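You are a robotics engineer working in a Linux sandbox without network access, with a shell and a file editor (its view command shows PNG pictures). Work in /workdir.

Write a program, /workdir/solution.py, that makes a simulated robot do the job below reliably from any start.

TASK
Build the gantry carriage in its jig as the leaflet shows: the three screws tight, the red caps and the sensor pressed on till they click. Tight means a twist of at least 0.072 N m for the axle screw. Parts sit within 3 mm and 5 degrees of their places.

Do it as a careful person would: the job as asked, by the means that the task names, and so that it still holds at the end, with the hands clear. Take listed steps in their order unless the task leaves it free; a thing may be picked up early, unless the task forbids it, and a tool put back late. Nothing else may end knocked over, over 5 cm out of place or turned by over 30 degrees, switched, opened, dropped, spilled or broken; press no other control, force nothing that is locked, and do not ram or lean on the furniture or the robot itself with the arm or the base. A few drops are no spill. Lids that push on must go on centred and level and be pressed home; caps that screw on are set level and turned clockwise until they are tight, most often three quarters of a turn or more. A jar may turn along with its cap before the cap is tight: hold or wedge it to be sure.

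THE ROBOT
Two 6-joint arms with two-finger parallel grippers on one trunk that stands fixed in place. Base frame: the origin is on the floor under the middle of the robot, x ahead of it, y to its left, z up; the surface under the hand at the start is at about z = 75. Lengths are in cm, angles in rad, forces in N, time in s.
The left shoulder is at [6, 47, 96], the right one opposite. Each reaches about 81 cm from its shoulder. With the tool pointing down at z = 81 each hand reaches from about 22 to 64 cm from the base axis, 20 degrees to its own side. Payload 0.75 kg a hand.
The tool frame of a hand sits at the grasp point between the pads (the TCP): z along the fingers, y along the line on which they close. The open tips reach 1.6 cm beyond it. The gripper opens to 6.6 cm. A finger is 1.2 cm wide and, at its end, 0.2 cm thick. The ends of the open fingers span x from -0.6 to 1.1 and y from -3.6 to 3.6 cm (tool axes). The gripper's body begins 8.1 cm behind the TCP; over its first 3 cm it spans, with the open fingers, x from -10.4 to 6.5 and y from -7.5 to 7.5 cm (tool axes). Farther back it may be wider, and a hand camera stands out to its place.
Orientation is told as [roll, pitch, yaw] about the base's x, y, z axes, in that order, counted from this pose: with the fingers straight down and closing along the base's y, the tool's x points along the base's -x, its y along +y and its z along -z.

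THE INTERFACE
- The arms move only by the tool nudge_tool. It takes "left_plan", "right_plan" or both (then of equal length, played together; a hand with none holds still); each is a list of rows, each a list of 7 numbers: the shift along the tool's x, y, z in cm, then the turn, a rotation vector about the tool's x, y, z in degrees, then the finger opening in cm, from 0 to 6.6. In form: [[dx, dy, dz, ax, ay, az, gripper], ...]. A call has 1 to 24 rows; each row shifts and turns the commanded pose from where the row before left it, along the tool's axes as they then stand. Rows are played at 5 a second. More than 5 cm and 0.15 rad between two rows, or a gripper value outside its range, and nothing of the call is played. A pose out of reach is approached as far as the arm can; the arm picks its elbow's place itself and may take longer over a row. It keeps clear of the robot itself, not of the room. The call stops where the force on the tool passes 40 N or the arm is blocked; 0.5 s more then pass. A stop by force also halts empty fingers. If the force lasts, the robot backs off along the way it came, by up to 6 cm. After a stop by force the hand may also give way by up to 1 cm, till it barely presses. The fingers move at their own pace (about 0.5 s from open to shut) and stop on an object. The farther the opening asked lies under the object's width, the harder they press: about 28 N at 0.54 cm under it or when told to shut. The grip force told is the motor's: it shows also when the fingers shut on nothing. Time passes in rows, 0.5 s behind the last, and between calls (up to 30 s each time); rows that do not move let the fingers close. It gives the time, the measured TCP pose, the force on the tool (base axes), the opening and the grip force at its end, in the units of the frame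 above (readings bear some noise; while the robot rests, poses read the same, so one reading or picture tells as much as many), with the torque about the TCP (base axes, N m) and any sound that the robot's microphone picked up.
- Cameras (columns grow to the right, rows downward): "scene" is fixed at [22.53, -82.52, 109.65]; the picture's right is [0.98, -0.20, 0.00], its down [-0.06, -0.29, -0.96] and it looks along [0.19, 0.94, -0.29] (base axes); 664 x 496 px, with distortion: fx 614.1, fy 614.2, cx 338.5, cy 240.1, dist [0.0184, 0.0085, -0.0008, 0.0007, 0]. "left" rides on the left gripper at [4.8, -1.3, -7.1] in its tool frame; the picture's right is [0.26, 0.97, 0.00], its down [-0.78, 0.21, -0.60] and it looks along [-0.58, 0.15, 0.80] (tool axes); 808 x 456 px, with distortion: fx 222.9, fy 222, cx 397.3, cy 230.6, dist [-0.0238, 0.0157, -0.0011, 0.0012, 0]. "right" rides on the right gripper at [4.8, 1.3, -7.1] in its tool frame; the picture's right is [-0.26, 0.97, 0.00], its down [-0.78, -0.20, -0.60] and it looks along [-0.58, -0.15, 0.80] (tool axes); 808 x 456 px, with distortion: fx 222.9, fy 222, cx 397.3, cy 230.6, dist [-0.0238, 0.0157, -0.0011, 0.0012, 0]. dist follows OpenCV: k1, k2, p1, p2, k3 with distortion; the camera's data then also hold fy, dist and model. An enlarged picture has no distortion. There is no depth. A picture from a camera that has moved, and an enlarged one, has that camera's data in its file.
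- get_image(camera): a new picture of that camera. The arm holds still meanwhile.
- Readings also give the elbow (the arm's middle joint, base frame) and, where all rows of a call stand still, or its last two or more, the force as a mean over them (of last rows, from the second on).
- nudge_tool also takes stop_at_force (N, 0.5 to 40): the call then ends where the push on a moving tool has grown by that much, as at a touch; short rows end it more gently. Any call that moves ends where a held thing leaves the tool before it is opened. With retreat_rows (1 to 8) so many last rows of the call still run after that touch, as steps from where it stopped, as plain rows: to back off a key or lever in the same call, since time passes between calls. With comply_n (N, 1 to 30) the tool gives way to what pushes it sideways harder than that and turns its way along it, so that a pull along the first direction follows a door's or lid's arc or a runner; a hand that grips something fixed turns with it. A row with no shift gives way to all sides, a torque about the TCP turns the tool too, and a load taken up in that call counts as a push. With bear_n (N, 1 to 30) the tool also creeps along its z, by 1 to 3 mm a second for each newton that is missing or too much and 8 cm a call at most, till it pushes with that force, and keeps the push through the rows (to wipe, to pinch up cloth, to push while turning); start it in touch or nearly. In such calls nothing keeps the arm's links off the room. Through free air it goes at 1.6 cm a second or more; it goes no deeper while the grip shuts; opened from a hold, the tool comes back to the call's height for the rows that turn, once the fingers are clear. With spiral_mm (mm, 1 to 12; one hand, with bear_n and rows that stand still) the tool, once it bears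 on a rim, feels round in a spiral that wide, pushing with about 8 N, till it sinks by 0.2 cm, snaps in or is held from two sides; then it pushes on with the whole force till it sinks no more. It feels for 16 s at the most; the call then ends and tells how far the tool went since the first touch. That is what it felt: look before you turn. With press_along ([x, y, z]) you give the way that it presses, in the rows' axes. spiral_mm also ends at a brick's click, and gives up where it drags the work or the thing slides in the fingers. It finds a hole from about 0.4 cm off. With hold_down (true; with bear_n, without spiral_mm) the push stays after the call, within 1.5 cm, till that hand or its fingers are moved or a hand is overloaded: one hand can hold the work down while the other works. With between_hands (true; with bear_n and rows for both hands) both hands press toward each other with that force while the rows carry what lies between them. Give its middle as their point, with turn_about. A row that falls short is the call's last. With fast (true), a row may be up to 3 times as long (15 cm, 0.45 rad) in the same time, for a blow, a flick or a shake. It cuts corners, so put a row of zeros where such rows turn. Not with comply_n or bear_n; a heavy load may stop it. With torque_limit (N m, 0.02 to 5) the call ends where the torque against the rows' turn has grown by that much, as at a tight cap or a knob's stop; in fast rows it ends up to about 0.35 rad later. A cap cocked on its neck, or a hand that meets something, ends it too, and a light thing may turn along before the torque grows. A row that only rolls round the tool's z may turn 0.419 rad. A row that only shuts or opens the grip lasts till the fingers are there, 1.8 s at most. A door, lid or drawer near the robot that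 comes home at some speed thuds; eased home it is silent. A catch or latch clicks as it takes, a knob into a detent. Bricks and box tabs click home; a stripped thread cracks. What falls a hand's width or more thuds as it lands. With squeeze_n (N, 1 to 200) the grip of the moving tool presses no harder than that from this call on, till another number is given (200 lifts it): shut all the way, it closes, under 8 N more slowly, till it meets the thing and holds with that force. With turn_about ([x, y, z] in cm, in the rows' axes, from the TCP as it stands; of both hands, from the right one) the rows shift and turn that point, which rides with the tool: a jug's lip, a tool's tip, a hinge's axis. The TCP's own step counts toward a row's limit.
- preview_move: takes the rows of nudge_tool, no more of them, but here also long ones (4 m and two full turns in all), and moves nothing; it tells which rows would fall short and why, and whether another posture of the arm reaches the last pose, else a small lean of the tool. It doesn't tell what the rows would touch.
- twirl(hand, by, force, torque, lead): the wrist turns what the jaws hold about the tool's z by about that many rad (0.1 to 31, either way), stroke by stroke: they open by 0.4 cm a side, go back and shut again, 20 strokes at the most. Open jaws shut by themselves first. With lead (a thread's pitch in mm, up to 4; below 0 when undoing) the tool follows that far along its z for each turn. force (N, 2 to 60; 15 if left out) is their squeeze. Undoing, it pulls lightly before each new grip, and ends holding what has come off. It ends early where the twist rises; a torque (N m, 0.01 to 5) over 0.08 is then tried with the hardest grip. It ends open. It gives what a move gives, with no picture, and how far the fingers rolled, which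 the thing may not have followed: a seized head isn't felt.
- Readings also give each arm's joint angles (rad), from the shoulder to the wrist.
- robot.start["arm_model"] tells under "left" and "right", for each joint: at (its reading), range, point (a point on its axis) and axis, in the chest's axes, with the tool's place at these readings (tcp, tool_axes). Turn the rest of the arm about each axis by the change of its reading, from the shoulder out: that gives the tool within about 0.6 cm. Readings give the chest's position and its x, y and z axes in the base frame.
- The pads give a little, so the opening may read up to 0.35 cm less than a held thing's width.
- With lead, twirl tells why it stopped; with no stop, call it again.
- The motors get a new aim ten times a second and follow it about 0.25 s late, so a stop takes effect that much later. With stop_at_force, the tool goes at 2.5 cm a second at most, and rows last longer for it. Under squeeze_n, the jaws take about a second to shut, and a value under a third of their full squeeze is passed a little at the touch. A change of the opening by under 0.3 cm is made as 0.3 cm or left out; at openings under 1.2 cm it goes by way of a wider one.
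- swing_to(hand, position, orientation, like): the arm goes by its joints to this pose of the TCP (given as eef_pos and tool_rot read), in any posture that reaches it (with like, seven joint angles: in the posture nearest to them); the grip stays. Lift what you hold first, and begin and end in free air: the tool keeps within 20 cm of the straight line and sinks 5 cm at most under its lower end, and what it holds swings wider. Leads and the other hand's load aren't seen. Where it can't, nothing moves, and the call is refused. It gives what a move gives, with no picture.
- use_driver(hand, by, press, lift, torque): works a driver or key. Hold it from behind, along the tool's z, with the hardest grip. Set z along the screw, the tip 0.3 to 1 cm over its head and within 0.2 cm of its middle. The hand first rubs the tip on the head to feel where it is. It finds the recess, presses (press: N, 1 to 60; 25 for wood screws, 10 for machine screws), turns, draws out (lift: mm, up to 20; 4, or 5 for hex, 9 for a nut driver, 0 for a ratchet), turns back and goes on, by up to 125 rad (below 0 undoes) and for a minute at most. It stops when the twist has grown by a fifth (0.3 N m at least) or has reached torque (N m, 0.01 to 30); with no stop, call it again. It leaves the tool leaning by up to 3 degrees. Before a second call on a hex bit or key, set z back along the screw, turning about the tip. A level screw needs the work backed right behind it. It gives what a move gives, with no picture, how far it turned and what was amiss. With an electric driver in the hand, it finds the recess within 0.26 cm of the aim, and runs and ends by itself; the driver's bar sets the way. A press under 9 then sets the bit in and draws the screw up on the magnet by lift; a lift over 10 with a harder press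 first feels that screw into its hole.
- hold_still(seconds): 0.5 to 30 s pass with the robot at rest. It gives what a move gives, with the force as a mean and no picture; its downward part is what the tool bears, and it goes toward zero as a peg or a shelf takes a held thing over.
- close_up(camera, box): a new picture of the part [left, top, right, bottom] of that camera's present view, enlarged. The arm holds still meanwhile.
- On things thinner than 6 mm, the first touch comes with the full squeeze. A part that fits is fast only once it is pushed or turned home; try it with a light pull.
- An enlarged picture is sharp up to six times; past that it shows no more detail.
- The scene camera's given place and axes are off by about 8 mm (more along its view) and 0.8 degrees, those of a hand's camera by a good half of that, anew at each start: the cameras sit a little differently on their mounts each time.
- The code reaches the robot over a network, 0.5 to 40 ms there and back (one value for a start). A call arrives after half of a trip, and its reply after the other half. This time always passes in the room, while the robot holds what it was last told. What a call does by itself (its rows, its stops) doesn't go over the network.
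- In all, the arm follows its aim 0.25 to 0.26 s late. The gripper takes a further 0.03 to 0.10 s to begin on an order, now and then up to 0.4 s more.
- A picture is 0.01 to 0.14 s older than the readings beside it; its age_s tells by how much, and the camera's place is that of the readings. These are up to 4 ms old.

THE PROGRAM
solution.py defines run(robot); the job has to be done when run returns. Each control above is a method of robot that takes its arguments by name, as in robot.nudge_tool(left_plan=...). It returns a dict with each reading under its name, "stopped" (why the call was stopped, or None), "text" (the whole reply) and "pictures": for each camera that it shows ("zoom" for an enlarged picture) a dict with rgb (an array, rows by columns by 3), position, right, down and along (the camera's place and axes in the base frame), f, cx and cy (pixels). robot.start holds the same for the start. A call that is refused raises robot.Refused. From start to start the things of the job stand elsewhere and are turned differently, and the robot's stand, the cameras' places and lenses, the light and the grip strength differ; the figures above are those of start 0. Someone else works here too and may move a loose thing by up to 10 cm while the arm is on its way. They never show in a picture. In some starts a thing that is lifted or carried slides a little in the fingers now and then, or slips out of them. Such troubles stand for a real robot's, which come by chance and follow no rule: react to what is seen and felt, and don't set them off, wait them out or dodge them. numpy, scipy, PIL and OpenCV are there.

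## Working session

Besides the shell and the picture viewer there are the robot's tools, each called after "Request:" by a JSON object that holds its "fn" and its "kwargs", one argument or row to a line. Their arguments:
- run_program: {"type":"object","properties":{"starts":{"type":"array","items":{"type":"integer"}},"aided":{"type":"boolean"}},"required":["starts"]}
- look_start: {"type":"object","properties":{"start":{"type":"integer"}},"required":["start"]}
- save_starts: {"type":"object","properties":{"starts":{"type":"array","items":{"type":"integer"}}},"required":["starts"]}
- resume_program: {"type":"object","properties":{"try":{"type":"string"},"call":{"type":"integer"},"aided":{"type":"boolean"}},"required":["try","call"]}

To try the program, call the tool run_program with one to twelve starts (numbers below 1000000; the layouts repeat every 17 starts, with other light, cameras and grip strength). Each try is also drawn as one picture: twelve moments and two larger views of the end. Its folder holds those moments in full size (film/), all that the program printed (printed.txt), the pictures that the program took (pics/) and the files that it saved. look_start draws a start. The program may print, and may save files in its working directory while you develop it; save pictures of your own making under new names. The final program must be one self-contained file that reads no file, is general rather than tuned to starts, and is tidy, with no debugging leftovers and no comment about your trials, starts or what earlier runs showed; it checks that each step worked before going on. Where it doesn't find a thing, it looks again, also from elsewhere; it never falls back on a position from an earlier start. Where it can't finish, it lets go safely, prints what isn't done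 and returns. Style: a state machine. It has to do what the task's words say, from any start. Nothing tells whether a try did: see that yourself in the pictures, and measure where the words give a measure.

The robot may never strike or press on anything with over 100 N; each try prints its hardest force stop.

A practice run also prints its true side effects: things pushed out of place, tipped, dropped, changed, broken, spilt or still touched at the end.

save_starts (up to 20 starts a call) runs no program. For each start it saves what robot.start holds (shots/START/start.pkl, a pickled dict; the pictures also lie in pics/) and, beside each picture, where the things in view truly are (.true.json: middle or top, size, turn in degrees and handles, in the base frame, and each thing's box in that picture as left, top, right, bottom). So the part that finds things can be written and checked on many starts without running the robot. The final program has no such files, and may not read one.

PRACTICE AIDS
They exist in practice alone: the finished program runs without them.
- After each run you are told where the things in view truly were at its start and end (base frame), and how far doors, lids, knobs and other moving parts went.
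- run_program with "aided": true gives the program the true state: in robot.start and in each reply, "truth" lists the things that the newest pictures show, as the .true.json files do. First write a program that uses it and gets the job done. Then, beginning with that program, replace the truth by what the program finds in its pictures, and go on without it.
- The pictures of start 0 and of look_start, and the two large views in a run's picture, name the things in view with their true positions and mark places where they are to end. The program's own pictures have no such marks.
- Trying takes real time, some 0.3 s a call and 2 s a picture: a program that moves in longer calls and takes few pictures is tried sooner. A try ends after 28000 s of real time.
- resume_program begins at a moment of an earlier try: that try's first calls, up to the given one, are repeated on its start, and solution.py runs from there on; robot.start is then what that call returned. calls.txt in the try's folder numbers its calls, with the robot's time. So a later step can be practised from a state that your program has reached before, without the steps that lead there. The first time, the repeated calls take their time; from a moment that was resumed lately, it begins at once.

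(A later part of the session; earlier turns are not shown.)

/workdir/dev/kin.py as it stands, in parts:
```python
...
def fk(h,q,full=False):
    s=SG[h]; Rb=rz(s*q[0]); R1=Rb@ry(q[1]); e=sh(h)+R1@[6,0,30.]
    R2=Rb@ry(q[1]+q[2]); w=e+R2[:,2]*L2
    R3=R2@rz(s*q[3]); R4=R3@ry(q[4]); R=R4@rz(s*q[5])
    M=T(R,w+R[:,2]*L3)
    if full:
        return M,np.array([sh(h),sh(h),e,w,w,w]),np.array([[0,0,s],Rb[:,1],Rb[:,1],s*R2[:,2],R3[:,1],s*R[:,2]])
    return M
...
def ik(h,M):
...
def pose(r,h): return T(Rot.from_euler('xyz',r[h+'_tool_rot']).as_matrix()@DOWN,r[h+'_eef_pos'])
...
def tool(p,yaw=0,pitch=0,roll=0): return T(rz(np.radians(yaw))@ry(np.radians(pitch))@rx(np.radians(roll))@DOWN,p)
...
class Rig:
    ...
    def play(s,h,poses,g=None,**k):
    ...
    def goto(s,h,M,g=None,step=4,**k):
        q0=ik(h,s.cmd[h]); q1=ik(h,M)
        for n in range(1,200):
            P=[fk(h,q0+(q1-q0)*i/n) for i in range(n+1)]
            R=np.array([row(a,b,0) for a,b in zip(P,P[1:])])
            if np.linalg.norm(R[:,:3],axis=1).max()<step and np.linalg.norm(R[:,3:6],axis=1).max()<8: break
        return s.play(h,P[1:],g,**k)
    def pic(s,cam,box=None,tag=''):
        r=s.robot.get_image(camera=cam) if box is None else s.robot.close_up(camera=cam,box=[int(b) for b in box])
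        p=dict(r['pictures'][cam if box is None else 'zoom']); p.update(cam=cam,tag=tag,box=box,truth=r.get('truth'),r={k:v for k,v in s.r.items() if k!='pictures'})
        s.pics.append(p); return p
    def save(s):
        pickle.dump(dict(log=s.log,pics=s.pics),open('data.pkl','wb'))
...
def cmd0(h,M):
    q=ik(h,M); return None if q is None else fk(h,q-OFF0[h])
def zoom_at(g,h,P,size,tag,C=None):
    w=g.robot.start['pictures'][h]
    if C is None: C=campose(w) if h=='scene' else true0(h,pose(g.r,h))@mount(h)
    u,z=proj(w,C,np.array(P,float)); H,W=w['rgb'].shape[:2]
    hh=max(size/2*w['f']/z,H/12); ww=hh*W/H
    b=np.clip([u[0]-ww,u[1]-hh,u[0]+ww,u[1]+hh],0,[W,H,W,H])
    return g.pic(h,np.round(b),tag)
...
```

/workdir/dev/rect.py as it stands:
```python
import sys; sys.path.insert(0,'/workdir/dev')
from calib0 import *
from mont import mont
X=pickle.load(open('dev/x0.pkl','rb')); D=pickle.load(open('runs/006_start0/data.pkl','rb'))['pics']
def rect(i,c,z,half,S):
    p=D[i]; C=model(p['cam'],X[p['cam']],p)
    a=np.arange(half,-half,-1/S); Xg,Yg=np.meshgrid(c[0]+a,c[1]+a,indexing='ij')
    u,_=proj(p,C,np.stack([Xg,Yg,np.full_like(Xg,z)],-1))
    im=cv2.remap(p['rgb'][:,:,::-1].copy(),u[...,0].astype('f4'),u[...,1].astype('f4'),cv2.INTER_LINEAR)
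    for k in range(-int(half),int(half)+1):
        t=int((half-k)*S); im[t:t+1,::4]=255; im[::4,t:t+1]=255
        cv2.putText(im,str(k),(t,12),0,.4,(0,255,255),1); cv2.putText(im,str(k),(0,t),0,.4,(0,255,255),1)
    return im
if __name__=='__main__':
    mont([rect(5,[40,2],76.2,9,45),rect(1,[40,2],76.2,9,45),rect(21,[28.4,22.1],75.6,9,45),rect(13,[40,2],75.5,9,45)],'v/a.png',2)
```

```bash
cd /workdir; cat dev/edge.py; cat dev/calib0.py; cat solution.py
```

```text
from kin import *
from scipy.spatial import ConvexHull
KEY=dict(purple=(0,-.9,.9),orange=(.7,0,-.7),mat=(1.2,-1.2,0),light=(.35,.35,.35),dark=(-.35,-.35,-.35),red=(.8,-.8,0),blue=(0,-.8,.8),gold=(.7,0,-.7),any=(0,0,0))
def circle(r,n=32,c=(0,0)):
    a=np.arange(n)*2*np.pi/n; return np.c_[c[0]+r*np.cos(a),c[1]+r*np.sin(a)]
def oblong(a,b,r=0,c=(0,0)):
    t=np.linspace(0,np.pi/2,5) if r>0 else np.zeros(1)
    return np.vstack([np.c_[sx*(a/2-r)+r*np.cos(t+k*np.pi/2),sy*(b/2-r)+r*np.sin(t+k*np.pi/2)] for k,(sx,sy) in enumerate(((1,1),(-1,1),(-1,-1),(1,-1)))])+c
def lift(xy,z): return np.c_[xy,np.full(len(xy),z)]
def lathe(prof,n=32,c=(0,0)): return np.vstack([lift(circle(r,n,c),z) for r,z in prof])
def slab(a,b,z0,z1,r=0,ch=0,c=(0,0)):
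    if ch==0: return np.vstack([lift(oblong(a,b,r,c),z) for z in (z0,z1)])
    return np.vstack([lift(oblong(a-2*k,b-2*k,max(r-k,.002) if r else 0,c),z) for k,z in ((ch,z0),(0,z0+ch),(0,z1-ch),(ch,z1))])
class Model:
    def __init__(s,solids=(),loops=()):
        V=[];E=[];s.hulls=[];n=0;s.names=[]
        for P,key in solids:
            H=ConvexHull(P); s.hulls.append(np.unique(H.equations.round(5),axis=0))
            if key:
                for f,(tri,nb) in enumerate(zip(H.simplices,H.neighbors)):
                    for k in range(3):
                        a,b=H.equations[f,:3],H.equations[nb[k],:3]
                        if nb[k]>f and a@b<.99999: E.append([n+tri[(k+1)%3],n+tri[(k+2)%3],*a,*b,*(a+b),*KEY[key],len(s.names)])
            s.names.append(key); V.append(P); n+=len(P)
        for P,key in loops:
            N=np.cross(P-P.mean(0),np.roll(P,-1,0)-P.mean(0)).sum(0); N/=np.linalg.norm(N)
            for i in range(len(P)):
                j=(i+1)%len(P); E.append([n+i,n+j,*N,0,0,0,*np.cross(P[j]-P[i],N),*KEY[key],len(s.names)])
            s.names.append(key); V.append(P); n+=len(P)
        s.V=np.vstack(V); E=np.array(E).reshape(-1,15)
        s.i,s.j=E[:,0].astype(int),E[:,1].astype(int); s.n1,s.n2,s.out,s.key,s.part=E[:,2:5],E[:,5:8],E[:,8:11],E[:,11:14],E[:,14].astype(int)
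        s.out=s.out/np.linalg.norm(s.out,axis=1)[:,None]
    def hides(s,eye,P,grow=-.015):
        hid=np.zeros(len(P),bool); D=P-eye
        for H in s.hulls:
            num=-(H[:,:3]@eye+H[:,3]-grow); den=D@H[:,:3].T
            t=num/np.where(abs(den)<1e-9,1e-9,den)
            t0=np.where(den<0,t,0).max(1); t1=np.where(den>=0,t,9).min(1)
            hid|=(t0<t1)&(t0<1)
        return hid
class View:
    def __init__(s,p,gain=(1,1,1)):
        s.p=p; s.rgb=cv2.GaussianBlur(p['rgb'].astype('f4')*np.float32(gain),(0,0),.8); s.h,s.w=s.rgb.shape[:2]
        s.f,s.fy,s.cx,s.cy=p['f'],p.get('fy',p['f']),p['cx'],p['cy']; s.dist=np.array(p.get('dist',np.zeros(5)),float)
    def px(s,q):
        z=np.maximum(q[...,2],.05); x,y=q[...,0]/z,q[...,1]/z; r2=np.minimum(x*x+y*y,6); k1,k2,p1,p2,_=s.dist; g=1+k1*r2+k2*r2*r2
        return np.stack([s.f*(x*g+2*p1*x*y+p2*(r2+2*x*x))+s.cx,s.fy*(y*g+p1*(r2+2*y*y)+2*p2*x*y)+s.cy],-1)
    def at(s,u): return cv2.remap(s.rgb,u[...,0].astype('f4'),u[...,1].astype('f4'),cv2.INTER_LINEAR,borderMode=cv2.BORDER_REPLICATE)
def samples(v,m,X,screens=(),gap=4):
    eye=inv(X)[:3,3]; A,B=m.V[m.i],m.V[m.j]; D=eye-A
    e=np.where((((m.n1*D).sum(1)>.12*np.linalg.norm(D,axis=1)*~m.n2.any(1))!=((m.n2*D).sum(1)>0)))[0]
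    L=np.linalg.norm(np.cross(B[e]-A[e],D[e]),axis=1)/((eye-(A[e]+B[e])/2)**2).sum(1)*v.f; c=np.cumsum(L)
    d=np.arange(gap/2,c[-1] if len(c) else 0,gap); k=np.searchsorted(c,d); t=1-(c[k]-d)/L[k]; e=e[k]
    P=A[e]+t[:,None]*(B[e]-A[e]); q=ap(X,P); u=v.px(q)
    ok=(q[:,2]>1)&(u>3).all(1)&(u[:,0]<v.w-4)&(u[:,1]<v.h-4)
    e,t,P,q,u=e[ok],t[ok],P[ok],q[ok],u[ok]
    ok=~m.hides(eye,P)
    for o,Y,grow in screens: Yi=inv(Y); ok&=~o.hides(Yi[:3,3],ap(Yi,q),grow)
    e,t,P,q,u=e[ok],t[ok],P[ok],q[ok],u[ok]
    d=v.px(ap(X,P+1e-3*(B[e]-A[e])))-u; n=np.c_[d[:,1],-d[:,0]]; n/=np.linalg.norm(n,axis=1)[:,None]+1e-12
    n*=np.sign(((v.px(ap(X,P+1e-3*m.out[e]))-u)*n).sum(1))[:,None]
    return e,t,P,u,n
def response(v,key,u,n,R):
    s=np.arange(-R-1,R+2); pr=v.at(u[:,None]+s[None,:,None]*n[:,None]); d=(pr[:,:-2]-pr[:,2:])/2
    return np.where(key.any(1)[:,None],(d*key[:,None]).sum(2),np.linalg.norm(d,axis=2)*.5)
def search(v,key,u,n,R):
    g=response(v,key,u,n,R); s=np.arange(-R,R+1)
    peak=np.zeros_like(g); peak[:,1:-1]=g[:,1:-1]*((g[:,1:-1]>=g[:,:-2])&(g[:,1:-1]>g[:,2:]))
    k=np.clip((np.sqrt(np.maximum(peak,0))*np.exp(-.5*(s/(.8*R))**2)).argmax(1),1,2*R-1); I=np.arange(len(u))
    a,b,c=g[I,k-1],g[I,k],g[I,k+1]
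    return s[k]+np.clip(.5*(a-c)/np.minimum(a-2*b+c,-1e-6),-.5,.5), np.clip((peak[I,k]-2)/6,0,1)
def move(x): return T(rm(x[:3]),x[3:])
def fit(v,m,X0,sig,screens=(),R=12,shift=0,pivot=None):
    """X0 camera<-object; sig prior (6) about the frame pivot (camera<-pivot)."""
    F=X0 if pivot is None else pivot; G=inv(F)@X0; x=np.zeros(6); W=np.diag(1/np.asarray(sig,float)**2); X=X0
    def jac(P,X_):
        Pp=ap(move(x)@G,P); q=ap(F,Pp); u=v.px(q); J=np.zeros((len(P),2,6))
        for k in range(3):
            a=np.eye(3)[k]*1e-4
            J[:,:,k]=(v.px(q+np.cross(a,Pp-x[3:])@F[:3,:3].T)-u)*1e4; J[:,:,3+k]=(v.px(q+F[:3,:3]@a)-u)*1e4
        return u,J
    if shift:
        e,t,P,u,n=samples(v,m,X,screens,5)
        if len(e)<8: return None
        g=np.sqrt(np.maximum(response(v,m.key[e],u,n,int(shift*1.5)+1),0)); g=cv2.blur(g.astype('f4'),(5,1))
        a=np.arange(-shift,shift+1,max(1,shift//15)); S=np.stack(np.meshgrid(a,a),-1).reshape(-1,2)
        sc=g[np.arange(len(e))[None],np.round(S@n.T).astype(int)+int(shift*1.5)+1].mean(1)
        d=S[sc.argmax()]; u,J=jac(P,X); Jn=np.einsum('nij,ni->nj',J,n); w=8/len(e)
        x=np.linalg.solve(w*Jn.T@Jn+W,w*Jn.T@(n@d)); X=F@move(x)@G
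    for r in (R,R,max(R*2//3,3),max(R//2,3),max(R//3,3),3,3):
        e,t,P,u,n=samples(v,m,X,screens)
        if len(e)<8: return None
        d,w0=search(v,m.key[e],u,n,r); tgt=u+d[:,None]*n
        for c in (r*1.2,r*.8,r*.55):
            u,J=jac(P,X); Jn=np.einsum('nij,ni->nj',J,n); res=((tgt-u)*n).sum(1)
            w=w0*np.maximum(1-(res/c)**2,0)**2*min(1,60/len(e))/(c/3)**2
            H=(Jn.T*w)@Jn; x=x+np.linalg.solve(H+W,Jn.T@(w*res)-W@x); X=F@move(x)@G
    good=(abs(res)<1.2)&(w0>.2)
    return dict(X=X,x=x,H=H,score=good.mean(),n=len(e),e=e,t=t,P=P,u=u,nrm=n,tgt=tgt,w=w0,res=res,good=good)
def draw(v,r,S=1):
    im=cv2.resize(v.p['rgb'][:,:,::-1],None,fx=S,fy=S,interpolation=cv2.INTER_CUBIC)
    if r is None: return im
    for u,g in zip(r['u'],r['good']): cv2.circle(im,tuple(np.round(((u+.5)*S-.5)*16).astype(int)),12,(0,255,255) if g else (0,0,255),-1,cv2.LINE_AA,4)
    cv2.putText(im,'%.2f %d'%(r['score'],r['n']),(5,20),0,.7,(255,255,0),2)
    return im
# offline: camera poses for start 0 from the PnP set (run 005), as a function of the camera pose given with a picture
import sys; sys.path.insert(0,'/workdir/dev')
from kin import *
from scipy.optimize import least_squares
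def grav(h,q):
    M,P,A=fk(h,q,True); pts=[(P[1]+P[2])/2,(P[2]+P[3])/2,P[3]*.6+M[:3,3]*.4]; m=[.8,.8,.9]; first=[2,3,6]
    t=np.zeros(6)
    for c,mm,k in zip(pts,m,first): t[:k]+=(np.cross(A,c-P)@[0,0,-9.81*mm]/100)[:k]
    return t
def model(h,x,p):
    q=ik(h,campose(p)@inv(mount(h))); return fk(h,q+x[6:12]+x[12:18]*grav(h,q))@mount(h)@T(rm(x[:3]),x[3:6])
if __name__=='__main__':
    np.set_printoptions(precision=3,suppress=True,linewidth=200)
    D=pickle.load(open('runs/005_start0/data.pkl.pnp','rb')); X={}
    for h in SG:
        L=[(p,r) for i,p,r in D if p['cam']==h and len(r[1])>=5]
        sg=np.r_[[.005]*3,[.4]*3,[.05]*6,[.005]*6]
        f=lambda x:np.concatenate([(proj(p,model(h,x,p),r[1])[0]-r[2]).ravel() for p,r in L]+[x/sg])
        s=least_squares(f,np.zeros(18),loss='soft_l1'); X[h]=s.x; print(np.degrees(s.x[:3]),s.x[3:6],np.degrees(s.x[6:]),np.median(abs(s.fun)))
    pickle.dump(X,open('dev/x0.pkl','wb'))
import sys; sys.path.insert(0,'/workdir/dev')
from kin import *
def run(robot):
    g=Rig(robot)
    g.goto('right',tool([25,-40,108],0))
    def see(h,P,d,yaw,pitch,size,tag,more=()):
        M=cmd0(h,aim(P,d,yaw,pitch,h))
        if M is None or abs(ik(h,M)[5])>3: print('no',tag,yaw,pitch); return
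        A=g.cmd[h].copy(); A[2,3]=max(A[2,3],88); B=M.copy(); B[2,3]=max(B[2,3],88)
        for X in (A,B,M):
            if ik(h,X) is not None: g.goto(h,X)
        g.pic(h,None,tag+'_w'); zoom_at(g,h,P,size,tag)
        for Q,s,t in more: zoom_at(g,h,Q,s,t)
    h='left'; J=[39.7,2.0,76]
    for yaw,pitch in ((0,15),(-50,-10),(-90,15),(40,20),(-140,0),(90,10),(-50,-28)):
        see(h,J,22,yaw,pitch,19,'jig',[([43,6,78],6,'post'),([36.5,2,78],6,'post')])
    for yaw,pitch in ((0,20),(-50,-20),(-120,0),(60,-10),(100,15),(-20,-30)):
        see(h,[28.4,22.1,76],20,yaw,pitch,15,'plate',[([32,22.1,76],4,'stud'),([26.4,18,77],5,'pin'),([25,22,75.6],3,'hole')])
    for tag,P,s in (('sensor',[25.6,8.5,75.7],5),('round',[37.6,21.7,75.5],3),('hex',[45.6,23.1,75.5],3.5),('wheel',[34.5,42.1,75.5],5),('cap',[46.5,17,75.5],3)):
        for yaw,pitch in ((0,20),(-60,-25),(70,-25))+(((-150,-25),(-100,-25),(110,-25)) if tag=='sensor' else ()):
            see(h,P,15,yaw,pitch,s,tag)
    g.goto(h,tool([30,20,95],0)); g.goto(h,tool([25,40,108],0))
    h='right'
    for tag,P,s in (('screw',[27.5,-23.8,75.3],2.5),('idler',[32.5,-26.4,75.7],4),('screw',[31.9,-10.8,75.3],2.5)):
        for yaw,pitch in ((0,20),(60,-25),(-60,-25)):
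            see(h,P,15,yaw,pitch,s,tag)
    for M in (tool([34,-20,100],0),tool([36,-38,100],40),tool([35,-5,100],-50),tool([42,-14,108],10,20),tool([30,-20,92],0,-20),tool([40,-44,100],70)):
        A=g.cmd[h].copy(); A[2,3]=max(A[2,3],101); g.goto(h,A); g.goto(h,M); g.pic(h,None,'block_w'); zoom_at(g,h,[52,-24,85],30,'block'); zoom_at(g,h,[43,-20,76],12,'bar')
    g.save()
```

```bash
cd /workdir; cat dev/geo.py dev/geo2.py dev/geo3.py dev/geo4.py dev/mont.py; cat shots/0/*.true.json | head -100; ls shots/0 shots/0/*
```

```text
import sys; sys.path.insert(0,'/workdir/dev')
from edge import *
from calib0 import model
from mont import mont
from scipy.optimize import least_squares
np.set_printoptions(precision=3,suppress=True,linewidth=200)
X0=pickle.load(open('dev/x0.pkl','rb')); D=pickle.load(open('runs/006_start0/data.pkl','rb'))['pics']
def verts(sl): return np.vstack([P for P,k in sl[0]]+[P for P,k in sl[1]])
def refine(build,g,free,pics,Wp,sig,R=14,shift=20,rounds=5,C0=None,show='v/a.png',cols=3):
    V=[View(p) for p in pics]; Xp=[inv(model(p['cam'],X0[p['cam']],p))@Wp for p in pics] if C0 is None else C0; Xs=list(Xp)
    for it in range(rounds):
        m=Model(*build(g)); rs=[]
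        for k,v in enumerate(V):
            r=fit(v,m,Xs[k],sig,R=R if it<2 else 5,shift=shift if it==0 else 0); Xs[k]=r['X']
            e,t,P,u,n=samples(v,m,Xs[k],gap=3); d,w=search(v,m.key[e],u,n,R if it<2 else 6 if it<4 else 3); rs.append((e,t,u+d[:,None]*n,n,w))
        def f(x):
            gg=dict(g,**dict(zip(free,x[:len(free)]))); Vv=verts(build(gg)); out=[]
            for k,(v,(e,t,tg,n,w)) in enumerate(zip(V,rs)):
                X=Xs[k]@move(x[len(free)+6*k:][:6]); P=Vv[m.i[e]]*(1-t[:,None])+Vv[m.j[e]]*t[:,None]
                out.append(((v.px(ap(X,P))-tg)*n).sum(1)*w); E=inv(Xp[k])@X; out.append(np.r_[rv(E[:3,:3]),E[:3,3]]/sig*.3)
            return np.concatenate(out+[(x[:len(free)]-[g[k] for k in free])*3])
        s=least_squares(f,np.r_[[g[k] for k in free],np.zeros(6*len(V))],loss='cauchy',f_scale=2 if it<2 else .6,max_nfev=12,x_scale='jac')
        g=dict(g,**dict(zip(free,s.x))); Xs=[X@move(s.x[len(free)+6*k:][:6]) for k,X in enumerate(Xs)]
    print({k:round(float(g[k]),3) for k in free})
    m=Model(*build(g)); rs=[fit(v,m,X,sig,R=3) for v,X in zip(V,Xs)]
    for r,X in zip(rs,Xp): E=inv(X)@r['X']; print('%.2f med %.2f'%(r['score'],np.median(abs(r['res']))),np.degrees(rv(E[:3,:3])),E[:3,3])
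    mont([draw(v,r) for v,r in zip(V,rs)],show,cols,660)
    return g,Xs
def jig(g):
    S=[(slab(g['bx'],g['by'],0,g['bz'],g['br'],.04),'mat'),(slab(11,13,g['bz'],g['pz'],g['pr'],g['pc']),None)]
    for sx in(-1,1):
        for sy in(-1,1):
            S+=[(slab(g['cw'],g['cl'],g['bz'],g['cz'],0,g['cc'],(sx*g['c1x'],sy*g['c1y'])),'orange'),(slab(g['cl'],g['cw'],g['bz'],g['cz'],0,g['cc'],(sx*g['c2x'],sy*g['c2y'])),'orange')]
    L=[(lift(oblong(11-2*g['pe'],13-2*g['pe'],g['pr']-g['pe']),g['pz']),'purple'),(lift(oblong(g['lx'],g['ly'],0,(g['lc'],0)),g['pz']+g['lz']),'light')]
    for c in((g['tx'],g['ty']),(g['tx'],-g['ty']),(-g['tx2'],0)):
        S+=[(lathe([(g['tr'],g['pz']),(g['tr'],g['tz']-g['tc']),(g['tr']-g['tc'],g['tz'])],c=c),'any')]
        L+=[(lift(circle(g['th'],24,c),g['tz']-.06),'dark')]
    return S,L
def plate(g):
    S=[(slab(10.4,12.4,0,g['pz'],g['pr'],g['pc']),None),(slab(g['bx'],g['by'],g['pz'],g['bz'],g['br'],.06,(g['bc'],0)),'dark'),(slab(g['sx'],g['sy'],g['pz']-.1,g['sz'],0,g['sch'],(g['sc'],0)),'gold')]
    L=[(lift(oblong(10.4-2*g['pe'],12.4-2*g['pe'],g['pr']-g['pe']),g['pz']),'light')]
    for c in((g['tx'],g['ty']),(g['tx'],-g['ty']),(-g['tx2'],0)): L+=[(lift(circle(g['th'],24,c),g['pz']-g['thz']),'dark')]
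    for c in((g['ix'],g['iy']),(g['ix'],-g['iy'])):
        S+=[(lathe([(g['ir'],g['pz']),(g['ir'],g['iz']-.12),(g['ir']-.12,g['iz'])],c=c),'any')]; L+=[(lift(circle(g['it'],24,c),g['iz']),'any')]
    return S,L
if __name__=='__main__':
    sig=np.r_[[.02]*3,[.3]*3]
    g=dict(bx=14.2,by=16.2,bz=.5,br=.6,pz=1.2,pr=.7,pc=.05,pe=.03,cw=.7,cl=2,cz=1.1,cc=.1,c1x=5.9,c1y=4.55,c2x=3.65,c2y=6.9,lx=1.1,ly=4.4,lc=.6,lz=.01,tx=3.6,ty=4.2,tx2=3.6,tr=.48,tz=4.6,tc=.1,th=.25)
    refine(jig,g,[k for k in g if k not in('pc','pe','tc')],[D[i] for i in(1,5,9,13,17,2,3,18,19)],T(None,[39.5,.8,75]),sig,shift=30)
    g=dict(pz=.6,pr=.6,pc=.04,pe=.02,bx=2.4,by=3.6,bz=2.6,br=.2,bc=.2,sx=.8,sy=1.4,sz=1.3,sch=.08,sc=3.8,tx=3.6,ty=4.2,tx2=3.6,th=.28,thz=.06,ix=-2,iy=3.8,ir=.4,iz=3.1,it=.28)
    refine(plate,g,[k for k in g if k not in('pc','pe','thz')],[D[i] for i in(21,26,31,36,41,46,27,28,47)],T(rz(np.radians(-1)),[28.4,22.1,75]),sig,show='v/b.png')
from geo import *
import json
def ld(f):
    p=json.load(open(f+'.json')); p['rgb']=cv2.imread(f+'.png')[:,:,::-1].copy(); return p
def jig(g):
    S=[(slab(14.4,16.4,0,g['bz'],.6,.04),'dark'),(slab(11,13,g['bz'],g['pz'],.75,.05),None)]
    for sx in(-1,1):
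        for sy in(-1,1):
            S+=[(slab(g['cw'],g['cl'],g['bz']-g['cb'],g['cz'],0,g['cc'],(sx*g['c1x'],sy*g['c1y'])),'orange'),(slab(g['cl'],g['cw'],g['bz']-g['cb'],g['cz'],0,g['cc'],(sx*g['c2x'],sy*g['c2y'])),'orange')]
    L=[(lift(oblong(11-2*g['pe'],13-2*g['pe'],g['pr']-g['pe']),g['pz']-g['pd']),'purple'),(lift(oblong(g['lx'],g['ly'],0,(g['lc'],0)),g['pz']+.01),'light')]
    for c in((g['tx'],g['ty']),(g['tx'],-g['ty']),(-g['tx2'],0)):
        S+=[(lathe([(g['tr'],g['pz']),(g['tr'],g['tz']-g['tc']),(g['tr']-g['tc'],g['tz'])],c=c),'any')]
    return S,L
def plate(g):
    S=[(slab(10.4,12.4,0,g['pz'],g['pr'],g['pc']),'light'),(slab(g['bx'],g['by'],g['pz']-.1,g['bz'],g['br'],g['bch'],(g['bc'],0)),'dark'),(slab(g['sx'],g['sy'],g['pz']-g['sb'],g['sz'],0,g['sch'],(g['sc'],0)),'gold')]
    S[0]=(S[0][0],None)
    L=[(lift(oblong(10.4-2*g['pe'],12.4-2*g['pe'],g['pr']-g['pe']),g['pz']),'light')]
    for c in((g['tx'],g['ty']),(g['tx'],-g['ty']),(-g['tx2'],0)): L+=[(lift(circle(g['th'],24,c),g['pz']),'any')]
    for c in((g['ix'],g['iy']),(g['ix'],-g['iy'])):
        S+=[(lathe([(g['ir'],g['pz']+.15),(g['ir'],g['iz']-g['ic']),(g['ir']-g['ic'],g['iz'])],c=c),'any'),(lathe([(g['fr'],g['pz']),(g['fr'],g['fz'])],c=c),'any')]
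    return S,L
if __name__=='__main__':
    sig=np.r_[[.02]*3,[.5]*3]
    g=dict(bz=.5,pz=1.3,pr=.75,pd=.0,pe=.0,cw=.8,cl=2,cz=1.2,cc=.1,cb=0.,c1x=5.95,c1y=4.7,c2x=3.7,c2y=6.95,lx=1.1,ly=4.4,lc=.6,tx=3.6,ty=4.2,tx2=3.6,tr=.5,tz=4.6,tc=.12)
    W=T(None,[39.5,.8,75]); P=[D[i] for i in(1,5,9,13,17,2,18)]; C0=[inv(model(p['cam'],X0[p['cam']],p))@W for p in P]
    for f in('runs/003_start0/pics/009_zoom','runs/002_start0/pics/004_zoom'):
        p=ld(f); X=inv(campose(p))@W; r=fit(View(p),Model(*jig(g)),X,np.r_[[.01]*3,[1]*3],R=14,shift=130); P.append(p); C0.append(r['X'])
    Cs=C0[-1]@inv(W)
    refine(jig,g,[k for k in g if k not in('pd',)],P,W,sig,shift=30,C0=C0)
    g=dict(pz=.55,pr=.65,pc=.04,pe=.02,bx=2.4,by=3.6,bz=2.6,br=.25,bc=.2,bch=.06,sx=.7,sy=1.33,sz=1.3,sb=.05,sch=.08,sc=3.8,tx=3.6,ty=4.2,tx2=3.6,th=.34,ix=-2,iy=3.8,ir=.4,iz=3.1,ic=.12,fr=.6,fz=.75)
    W=T(rz(np.radians(-1.4)),[28.45,22.1,75]); P=[D[i] for i in(21,26,31,36,41,27,28,47)]; C0=[inv(model(p['cam'],X0[p['cam']],p))@W for p in P]
    p=ld('runs/003_start0/pics/008_zoom'); P.append(p); C0.append(Cs@W)
    refine(plate,g,[k for k in g if k not in('pc','pz')],P,W,sig,show='v/b.png',C0=C0)
from geo2 import *
sig=np.r_[[.02]*3,[.5]*3]
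g=dict(bz=.5,pz=1.3,pr=.75,pd=.0,pe=.0,cw=.8,cl=2,cz=1.2,cc=.1,cb=0.,c1x=5.95,c1y=4.7,c2x=3.7,c2y=6.95,lx=1.1,ly=4.4,lc=.6,tx=3.6,ty=4.2,tx2=3.6,tr=.5,tz=4.6,tc=.12)
W=T(None,[39.55,.85,75]); P=[D[i] for i in(1,5,9,13,17,2,18)]; C0=[inv(model(p['cam'],X0[p['cam']],p))@W for p in P]
p=ld('runs/002_start0/pics/004_zoom'); X=inv(campose(p))@W; m=Model(*jig(g)); best=None
for dz in(-3,-1.5,0,1.5,3):
    r=fit(View(p),m,T(None,[0,0,dz])@X,np.r_[[.015]*3,[1,2,1]],R=10,shift=80); r=fit(View(p),m,r['X'],np.r_[[.015]*3,[1,2,1]],R=8); print(dz,r['score'])
    if best is None or r['score']>best['score']: best=r
Cs=best['X']@inv(W); print(inv(Cs)[:3,3],p['position'])
P+=[p,ld('runs/003_start0/pics/009_zoom')]; C0+=[Cs@W]*2
refine(jig,g,[k for k in g if k not in('pd','tc')],P,W,sig,shift=8,R=7,C0=C0,rounds=6)
g=dict(pz=.6,pr=.65,pc=.04,pe=.02,bx=2.4,by=3.6,bz=2.6,br=.25,bc=.2,bch=.1,sx=.7,sy=1.33,sz=1.3,sb=.15,sch=.1,sc=3.8,tx=3.6,ty=4.2,tx2=3.6,th=.34,ix=-2,iy=3.8,ir=.4,iz=3.05,ic=.12,fr=.6,fz=.75)
W=T(rz(np.radians(-1.4)),[28.45,22.1,75]); P=[D[i] for i in(21,26,31,36,41,27,28,47)]; C0=[inv(model(p['cam'],X0[p['cam']],p))@W for p in P]
p=ld('runs/003_start0/pics/008_zoom'); P.append(p); C0.append(Cs@W)
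refine(plate,g,[k for k in g if k not in('pc','pz','tx','ty','tx2','th')],P,W,sig,show='v/b.png',C0=C0,R=7,rounds=6)
from geo2 import *
sig=np.r_[[.005]*3,[.3]*3]
def rnd(g): return [(lathe([(.8-g['c'],0),(.8,g['c']),(.8,1-g['c']),(.8-g['c'],1)]),'mat')],[(lift(circle(g['ro']),1),'light'),(lift(circle(g['ri']),1),'any')]
def hexa(g): return [(lathe([(g['r']-g['c'],0),(g['r'],g['c']),(g['r'],1-g['c']),(g['r']-g['c'],1)],6),'gold')],[(lift(circle(g['ri'],6),1),'any')]
def wheel(g): return [(lathe([(g['rt'],0),(g['r'],g['a']),(g['r'],1.1-g['a']),(g['rt'],1.1)]),'mat')],[(lift(circle(g['r1']),1.1),'dark'),(lift(circle(g['r2']),1.1),'light')]
def cap(g): return [(lathe([(g['r']-g['c0'],0),(g['r'],g['c0']),(g['r'],g['h']-g['c']),(g['r']-g['c'],g['h'])]),'red')],[(lift(circle(g['r']-g['c']),g['h']),'light')]
def idler(g): return [(lathe([(g['r']-.03,0),(g['r'],.03),(g['r'],g['a']),(g['rw'],g['b'])]),'blue'),(lathe([(g['r']-.03,1.4),(g['r'],1.37),(g['r'],1.4-g['a']),(g['rw'],1.4-g['b'])]),'blue'),(lathe([(g['rw'],g['b']),(g['rw'],1.4-g['b'])]),None)],[(lift(circle(g['ri']),1.4),'any')]
def sensor(g):
    S=[(slab(g['t'],g['w'],0,g['h0'],0,g['c']),'dark')]+[(slab(g['t'],g['pw'],g['h0'],g['h'],0,g['c'],(0,s*(g['w']-g['pw'])/2)),'dark') for s in(-1,1)]
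    return S,[(lift(oblong(g['sx'],g['sy']),0)[::-1],'any')]+[(lift(circle(g['lr'],16,(0,s*g['ly'])),g['h']+g['lz']),'red') for s in(-1,1)]
out=[]
def go(b,g,fix,I,W,sig=sig,**k):
    refine(b,g,[k for k in g if k not in fix],[D[i] for i in I],W,sig,**k); out.append(cv2.imread('v/a.png'))
go(rnd,dict(c=.04,ro=.76,ri=.6),[],(61,63,65),T(None,[37.6,21.7,75]))
go(hexa,dict(r=.98,c=.04,ri=.68),[],(67,69,71),T(rz(np.radians(127)),[45.6,23.1,75]))
go(wheel,dict(r=1.95,rt=1.6,a=.35,r1=1.12,r2=.72),['r'],(73,75,77),T(None,[34.5,42.1,75]))
go(cap,dict(r=.7,c0=.03,c=.12,h=1.1),['r'],(79,81,83),T(None,[46.5,17,75]))
go(idler,dict(r=1.2,a=.1,b=.2,rw=1.05,ri=.5),['r'],(91,93,95),T(None,[32.5,-26.4,75]))
cv2.imwrite('v/c.png',np.vstack([cv2.resize(o,None,fx=.8,fy=.8) for o in out]))
from rect import rect
cv2.imwrite('v/d.png',rect(50,[25.6,8.5],76.6,4,60))
import sys,pickle,cv2,numpy as np
def mont(ims,out,cols=3,w=None,gamma=1):
    H,W=ims[0].shape[:2]
    if w: H=int(H*w/W); W=w
    ims=[cv2.resize(i,(W,H),interpolation=cv2.INTER_AREA) if i.shape[:2]!=(H,W) else i for i in ims]
    while len(ims)%cols: ims.append(np.zeros_like(ims[0]))
    im=np.vstack([np.hstack(ims[k:k+cols]) for k in range(0,len(ims),cols)])
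    if gamma!=1: im=(255*(im/255.)**gamma).astype('u1')
    cv2.imwrite(out,im)
def lab(p,t):
    im=p['rgb'][:,:,::-1].copy(); cv2.putText(im,str(t),(5,25),0,.8,(0,255,255),2); return im
if __name__=='__main__':
    import glob
    D=pickle.load(open(glob.glob('runs/'+sys.argv[1]+'*/data.pkl')[0],'rb'))
    tags=sys.argv[2].split(',')
    ims=[lab(p,f"{i} {p['tag']}") for i,p in enumerate(D['pics']) if p['tag'] in tags or str(i) in tags]
    mont(ims,'v/a.png',int(sys.argv[3]) if len(sys.argv)>3 else 3,int(sys.argv[4]) if len(sys.argv)>4 else 600,float(sys.argv[5]) if len(sys.argv)>5 else 1)
shots/0/start.pkl

shots/0:
pics
start.pkl

shots/0/pics:
000_left.json
000_left.png
000_left.true.json
000_right.json
000_right.png
000_right.true.json
000_scene.json
000_scene.png
000_scene.true.jsoncat: 'shots/0/*.true.json': No such file or directory
```

View /workdir/start0/pics/000_scene.png

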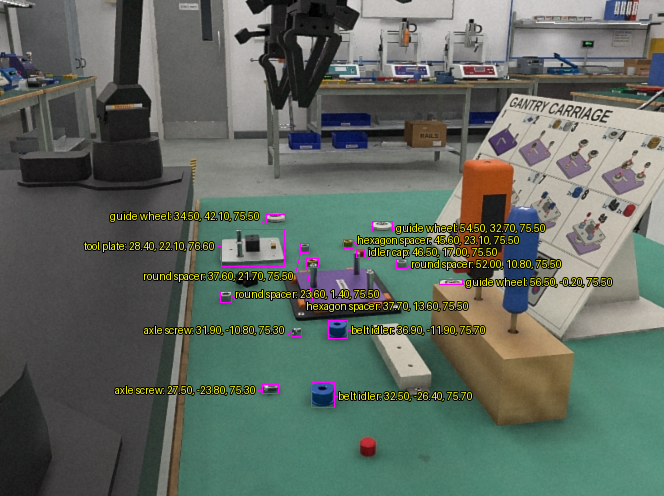

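View /workdir/start0/pics/000_left.png

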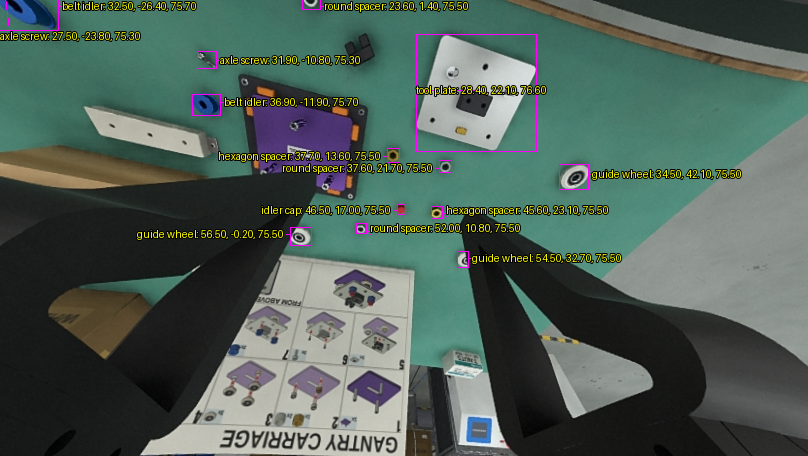

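```bash
cd /workdir; cat > solution.py <<'EOF'
import sys; sys.path.insert(0,'/workdir/dev')
from kin import *
np.set_printoptions(precision=2,suppress=True,linewidth=200)
def run(robot):
    g=Rig(robot)
    g.goto('left',tool([25,40,108],0))
    h='right'
    # fingers against the bare mat
    for h,P,yaw in (('right',[30,-42,84],-60),('left',[42,36,86],0)):
        g.goto(h,tool([P[0],P[1],100],yaw)); g.goto(h,tool(P,yaw,15))
        for w in (6.6,4.5,3,1.5,0):
            g.play(h,[g.cmd[h]]*3,w); print(h,w,g.r[h+'_width'])
            g.pic(h,None,'fw'); g.pic(h,[265,130,535,282],'fz')
            if w<2: g.pic(h,[333,160,468,236],'fzz')
        g.goto(h,tool([P[0],P[1],100],yaw),6.6)
    h='right'
    for yaw in (0,-90,90):
        for w in (6.6,1.0):
            M=tool([30,-45,92],yaw); g.goto(h,cmd0(h,M),w); g.play(h,[g.cmd[h]]*3)
            zoom_at(g,'scene',[30,-45,102],30,'body'); zoom_at(g,'scene',[30,-45,94],9,'tip')
    # dead band
    h='right'; rng=np.random.default_rng(0)
    g.goto(h,tool([38,-5,90],50,10)); g.goto(h,tool([38,-5,86],50,10))
    q0=ik(h,g.cmd[h])
    for k in range(60):
        d=rng.normal(size=6)*(0.015 if k<30 else .006)
        g.play(h,[fk(h,q0+d)]+[fk(h,q0+d)]*(k%3))
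        print(k,d*1e3,(ik(h,pose(g.r,h))-q0-d)*1e3,g.r[h+'_contact_force'],g.r[h+'_ft_torque'])
        if k%10==9:
            r=robot.hold_still(seconds=2); print('   rest',(ik(h,pose(r,h))-q0-d)*1e3,r[h+'_contact_force'],r[h+'_ft_torque'])
    g.save()
EOF
```

```text
(no output)
```

Request:
{"fn": "run_program", "kwargs": {
  "starts": [0],
  "aided": true
}}

```text
start 0: the program ran to its end; ended at 120 s after 133 calls; force stops 0; side effects: none; picture: runs/007_start0/film.png
truly, at the start (base frame, cm): round spacer middle [55.0, -5.9, 75.5], turned -25.0 degrees; round spacer middle [23.6, 1.4, 75.5], turned 62.0 degrees; hexagon spacer middle [45.6, 23.1, 75.5], turned 127.0 degrees; round spacer middle [52.0, 10.8, 75.5], turned 9.0 degrees; round spacer middle [37.6, 21.7, 75.5], turned -128.0 degrees; hexagon spacer middle [37.7, 13.6, 75.5], turned -111.0 degrees; guide wheel middle [56.5, -0.2, 75.5], turned 72.0 degrees; guide wheel middle [54.5, 32.7, 75.5], turned 161.0 degrees; guide wheel middle [34.5, 42.1, 75.5], turned 52.0 degrees; tool plate middle [28.4, 22.1, 76.6], turned -91.0 degrees; belt idler middle [32.5, -26.4, 75.7], turned -123.0 degrees; belt idler middle [36.9, -11.9, 75.7], turned 161.0 degrees; axle screw middle [49.8, -12.3, 75.3], turned -17.0 degrees; axle screw middle [31.9, -10.8, 75.3], turned 104.0 degrees; axle screw middle [27.5, -23.8, 75.3], turned -41.0 degrees; idler cap middle [46.5, 17.0, 75.5], turned 5.0 degrees
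truly, at the end (base frame, cm): round spacer middle [23.6, 1.4, 75.5], turned 62.0 degrees; hexagon spacer middle [45.6, 23.1, 75.5], turned 127.0 degrees; round spacer middle [52.0, 10.8, 75.5], turned 9.0 degrees; round spacer middle [37.6, 21.7, 75.5], turned -128.0 degrees; hexagon spacer middle [37.7, 13.6, 75.5], turned -111.0 degrees; guide wheel middle [56.5, -0.2, 75.5], turned 72.0 degrees; guide wheel middle [54.5, 32.7, 75.5], turned 161.0 degrees; guide wheel middle [34.5, 42.1, 75.5], turned 52.0 degrees; tool plate middle [28.4, 22.1, 76.6], turned -91.0 degrees; belt idler middle [32.5, -26.4, 75.7], turned -123.0 degrees; belt idler middle [36.9, -11.9, 75.7], turned 161.0 degrees; axle screw middle [49.8, -12.3, 75.3], turned -17.0 degrees; axle screw middle [31.9, -10.8, 75.3], turned 104.0 degrees; axle screw middle [27.5, -23.8, 75.3], turned -41.0 degrees; idler cap middle [46.5, 17.0, 75.5], turned 5.0 degrees; idler cap middle [35.0, -35.3, 75.5], turned 151.0 degrees
[8.5, 11.2, -0.1] [0.02, 0.04, 0.04]
41 [-2.29 15.31 -1.95 -7.33  1.21 -0.23] [ 8.03 -3.91  9.83 -1.21 -2.66 -1.47] [-4.7, -5.6, 1.3] [0.04, 0.07, 0.07]
42 [ 6.4  -5.53  4.83  5.12 -4.01  0.98] [-1.03 17.43  1.09 -4.94 -1.34 -3.05] [5.3, 6.1, -0.7] [-0.04, -0.02, 0.09]
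43 [-4.98 14.07 -4.22 -2.72 -6.4  -2.08] [10.54 -2.85  6.16  0.64 -1.21  0.24] [-9.2, -11.1, -0.6] [0.07, 0.02, 0.08]
44 [-0.04  4.61 -3.66 -1.11 -8.5  -4.96] [ 6.29  5.82  5.39 -1.09 -4.1   3.84] [-4.2, -4.8, -1.7] [0.03, 0.0, -0.05]
45 [16.53  6.25 -4.69 -8.02 -5.85 -0.13] [-3.33  4.64  2.06  2.54 -0.71 -2.98] [-6.4, -9.2, -1.9] [0.17, -0.02, 0.07]
46 [ 0.21 -4.47 -7.72  8.53  2.71 -2.25] [ 7.58 16.06  0.14 -1.58 -1.55  0.7 ] [-1.8, -0.2, -1.6] [0.02, -0.12, -0.06]
47 [ -1.32  -3.18 -17.62   0.69  -6.42  -6.02] [ 7.11 13.75  5.27 -1.49 -0.31  3.52] [-0.9, -1.0, -1.6] [-0.04, 0.1, -0.04]
48 [-3.84  4.39 -7.02 -8.61  3.84  4.53] [ 9.24  7.06 -7.16 -2.01  0.79 -8.43] [-0.6, 0.1, 0.0] [0.15, 0.01, 0.06]
49 [-5.75  3.37 -1.75  1.81 -7.57  5.  ] [  8.38   8.75 -13.88  -7.62   2.77  -7.61] [1.1, 3.3, 0.7] [-0.1, 0.03, 0.08]
   rest [  7.91   8.41 -12.57  -7.37   1.79  -6.1 ] [3.8, 5.0, 0.8] [-0.09, -0.03, 0.07]
50 [  7.22   3.82   3.35 -22.63   1.56  -0.15] [ -5.25   7.96 -16.83   3.56   4.41  -1.28] [2.5, 2.3, 0.7] [0.14, 0.0, -0.04]
51 [-0.88 -3.78  0.33  2.47 -1.58 -2.78] [ 3.23 15.08 -9.87 -6.71 -1.53  1.81] [7.4, 8.8, 0.5] [-0.14, -0.05, -0.07]
52 [ 7.38 -6.63  6.18  1.06 -4.83 -1.74] [ -3.82  18.48 -15.5   -3.22   5.86  -0.03] [4.1, 4.0, -1.3] [0.05, -0.09, -0.01]
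53 [-5.52  4.05  2.09 -3.34 -6.61  1.81] [ 8.5   5.86 -7.18 -1.87 -1.52 -2.15] [3.4, 6.6, 1.7] [-0.03, 0.06, 0.02]
54 [ 5.74 -0.68  2.51 -2.26  0.41 -1.75] [ -3.45  12.48 -11.35  -2.52   6.31   0.67] [0.1, 0.9, -0.8] [0.07, -0.08, 0.0]
55 [ 1.76 -9.06  3.87 -1.38  2.15 -2.04] [  1.62  19.31 -10.34  -4.93   9.83   1.99] [-0.6, -1.0, -2.8] [0.05, 0.06, 0.04]
56 [  1.92  -6.44   7.13 -10.22  -6.24   1.41] [  0.98  16.95 -14.28  -1.48  11.84  -1.92] [0.1, -0.4, -0.7] [-0.02, 0.12, 0.01]
57 [ 8.78  1.67 -1.49 -8.55 -1.15 -0.12] [-5.84  7.13 -4.67 -1.23  5.4  -0.32] [-6.9, -8.8, -1.6] [-0.01, -0.05, -0.07]
58 [10.14  3.73 -9.17 12.16 -2.37 -5.28] [ -4.21   7.38 -17.03  -5.64  11.65   4.07] [-9.0, -12.1, -0.1] [-0.02, -0.07, -0.03]
59 [ 8.85 -0.3  -2.2   1.31  5.07  5.96] [ -2.85  11.3  -15.91  -1.61   0.52  -7.22] [6.5, 7.1, 0.7] [-0.02, 0.06, 0.01]
   rest [ -2.93  11.48 -15.11  -1.58   0.55  -7.31] [5.6, 7.1, 0.3] [-0.01, 0.11, 0.07]
```

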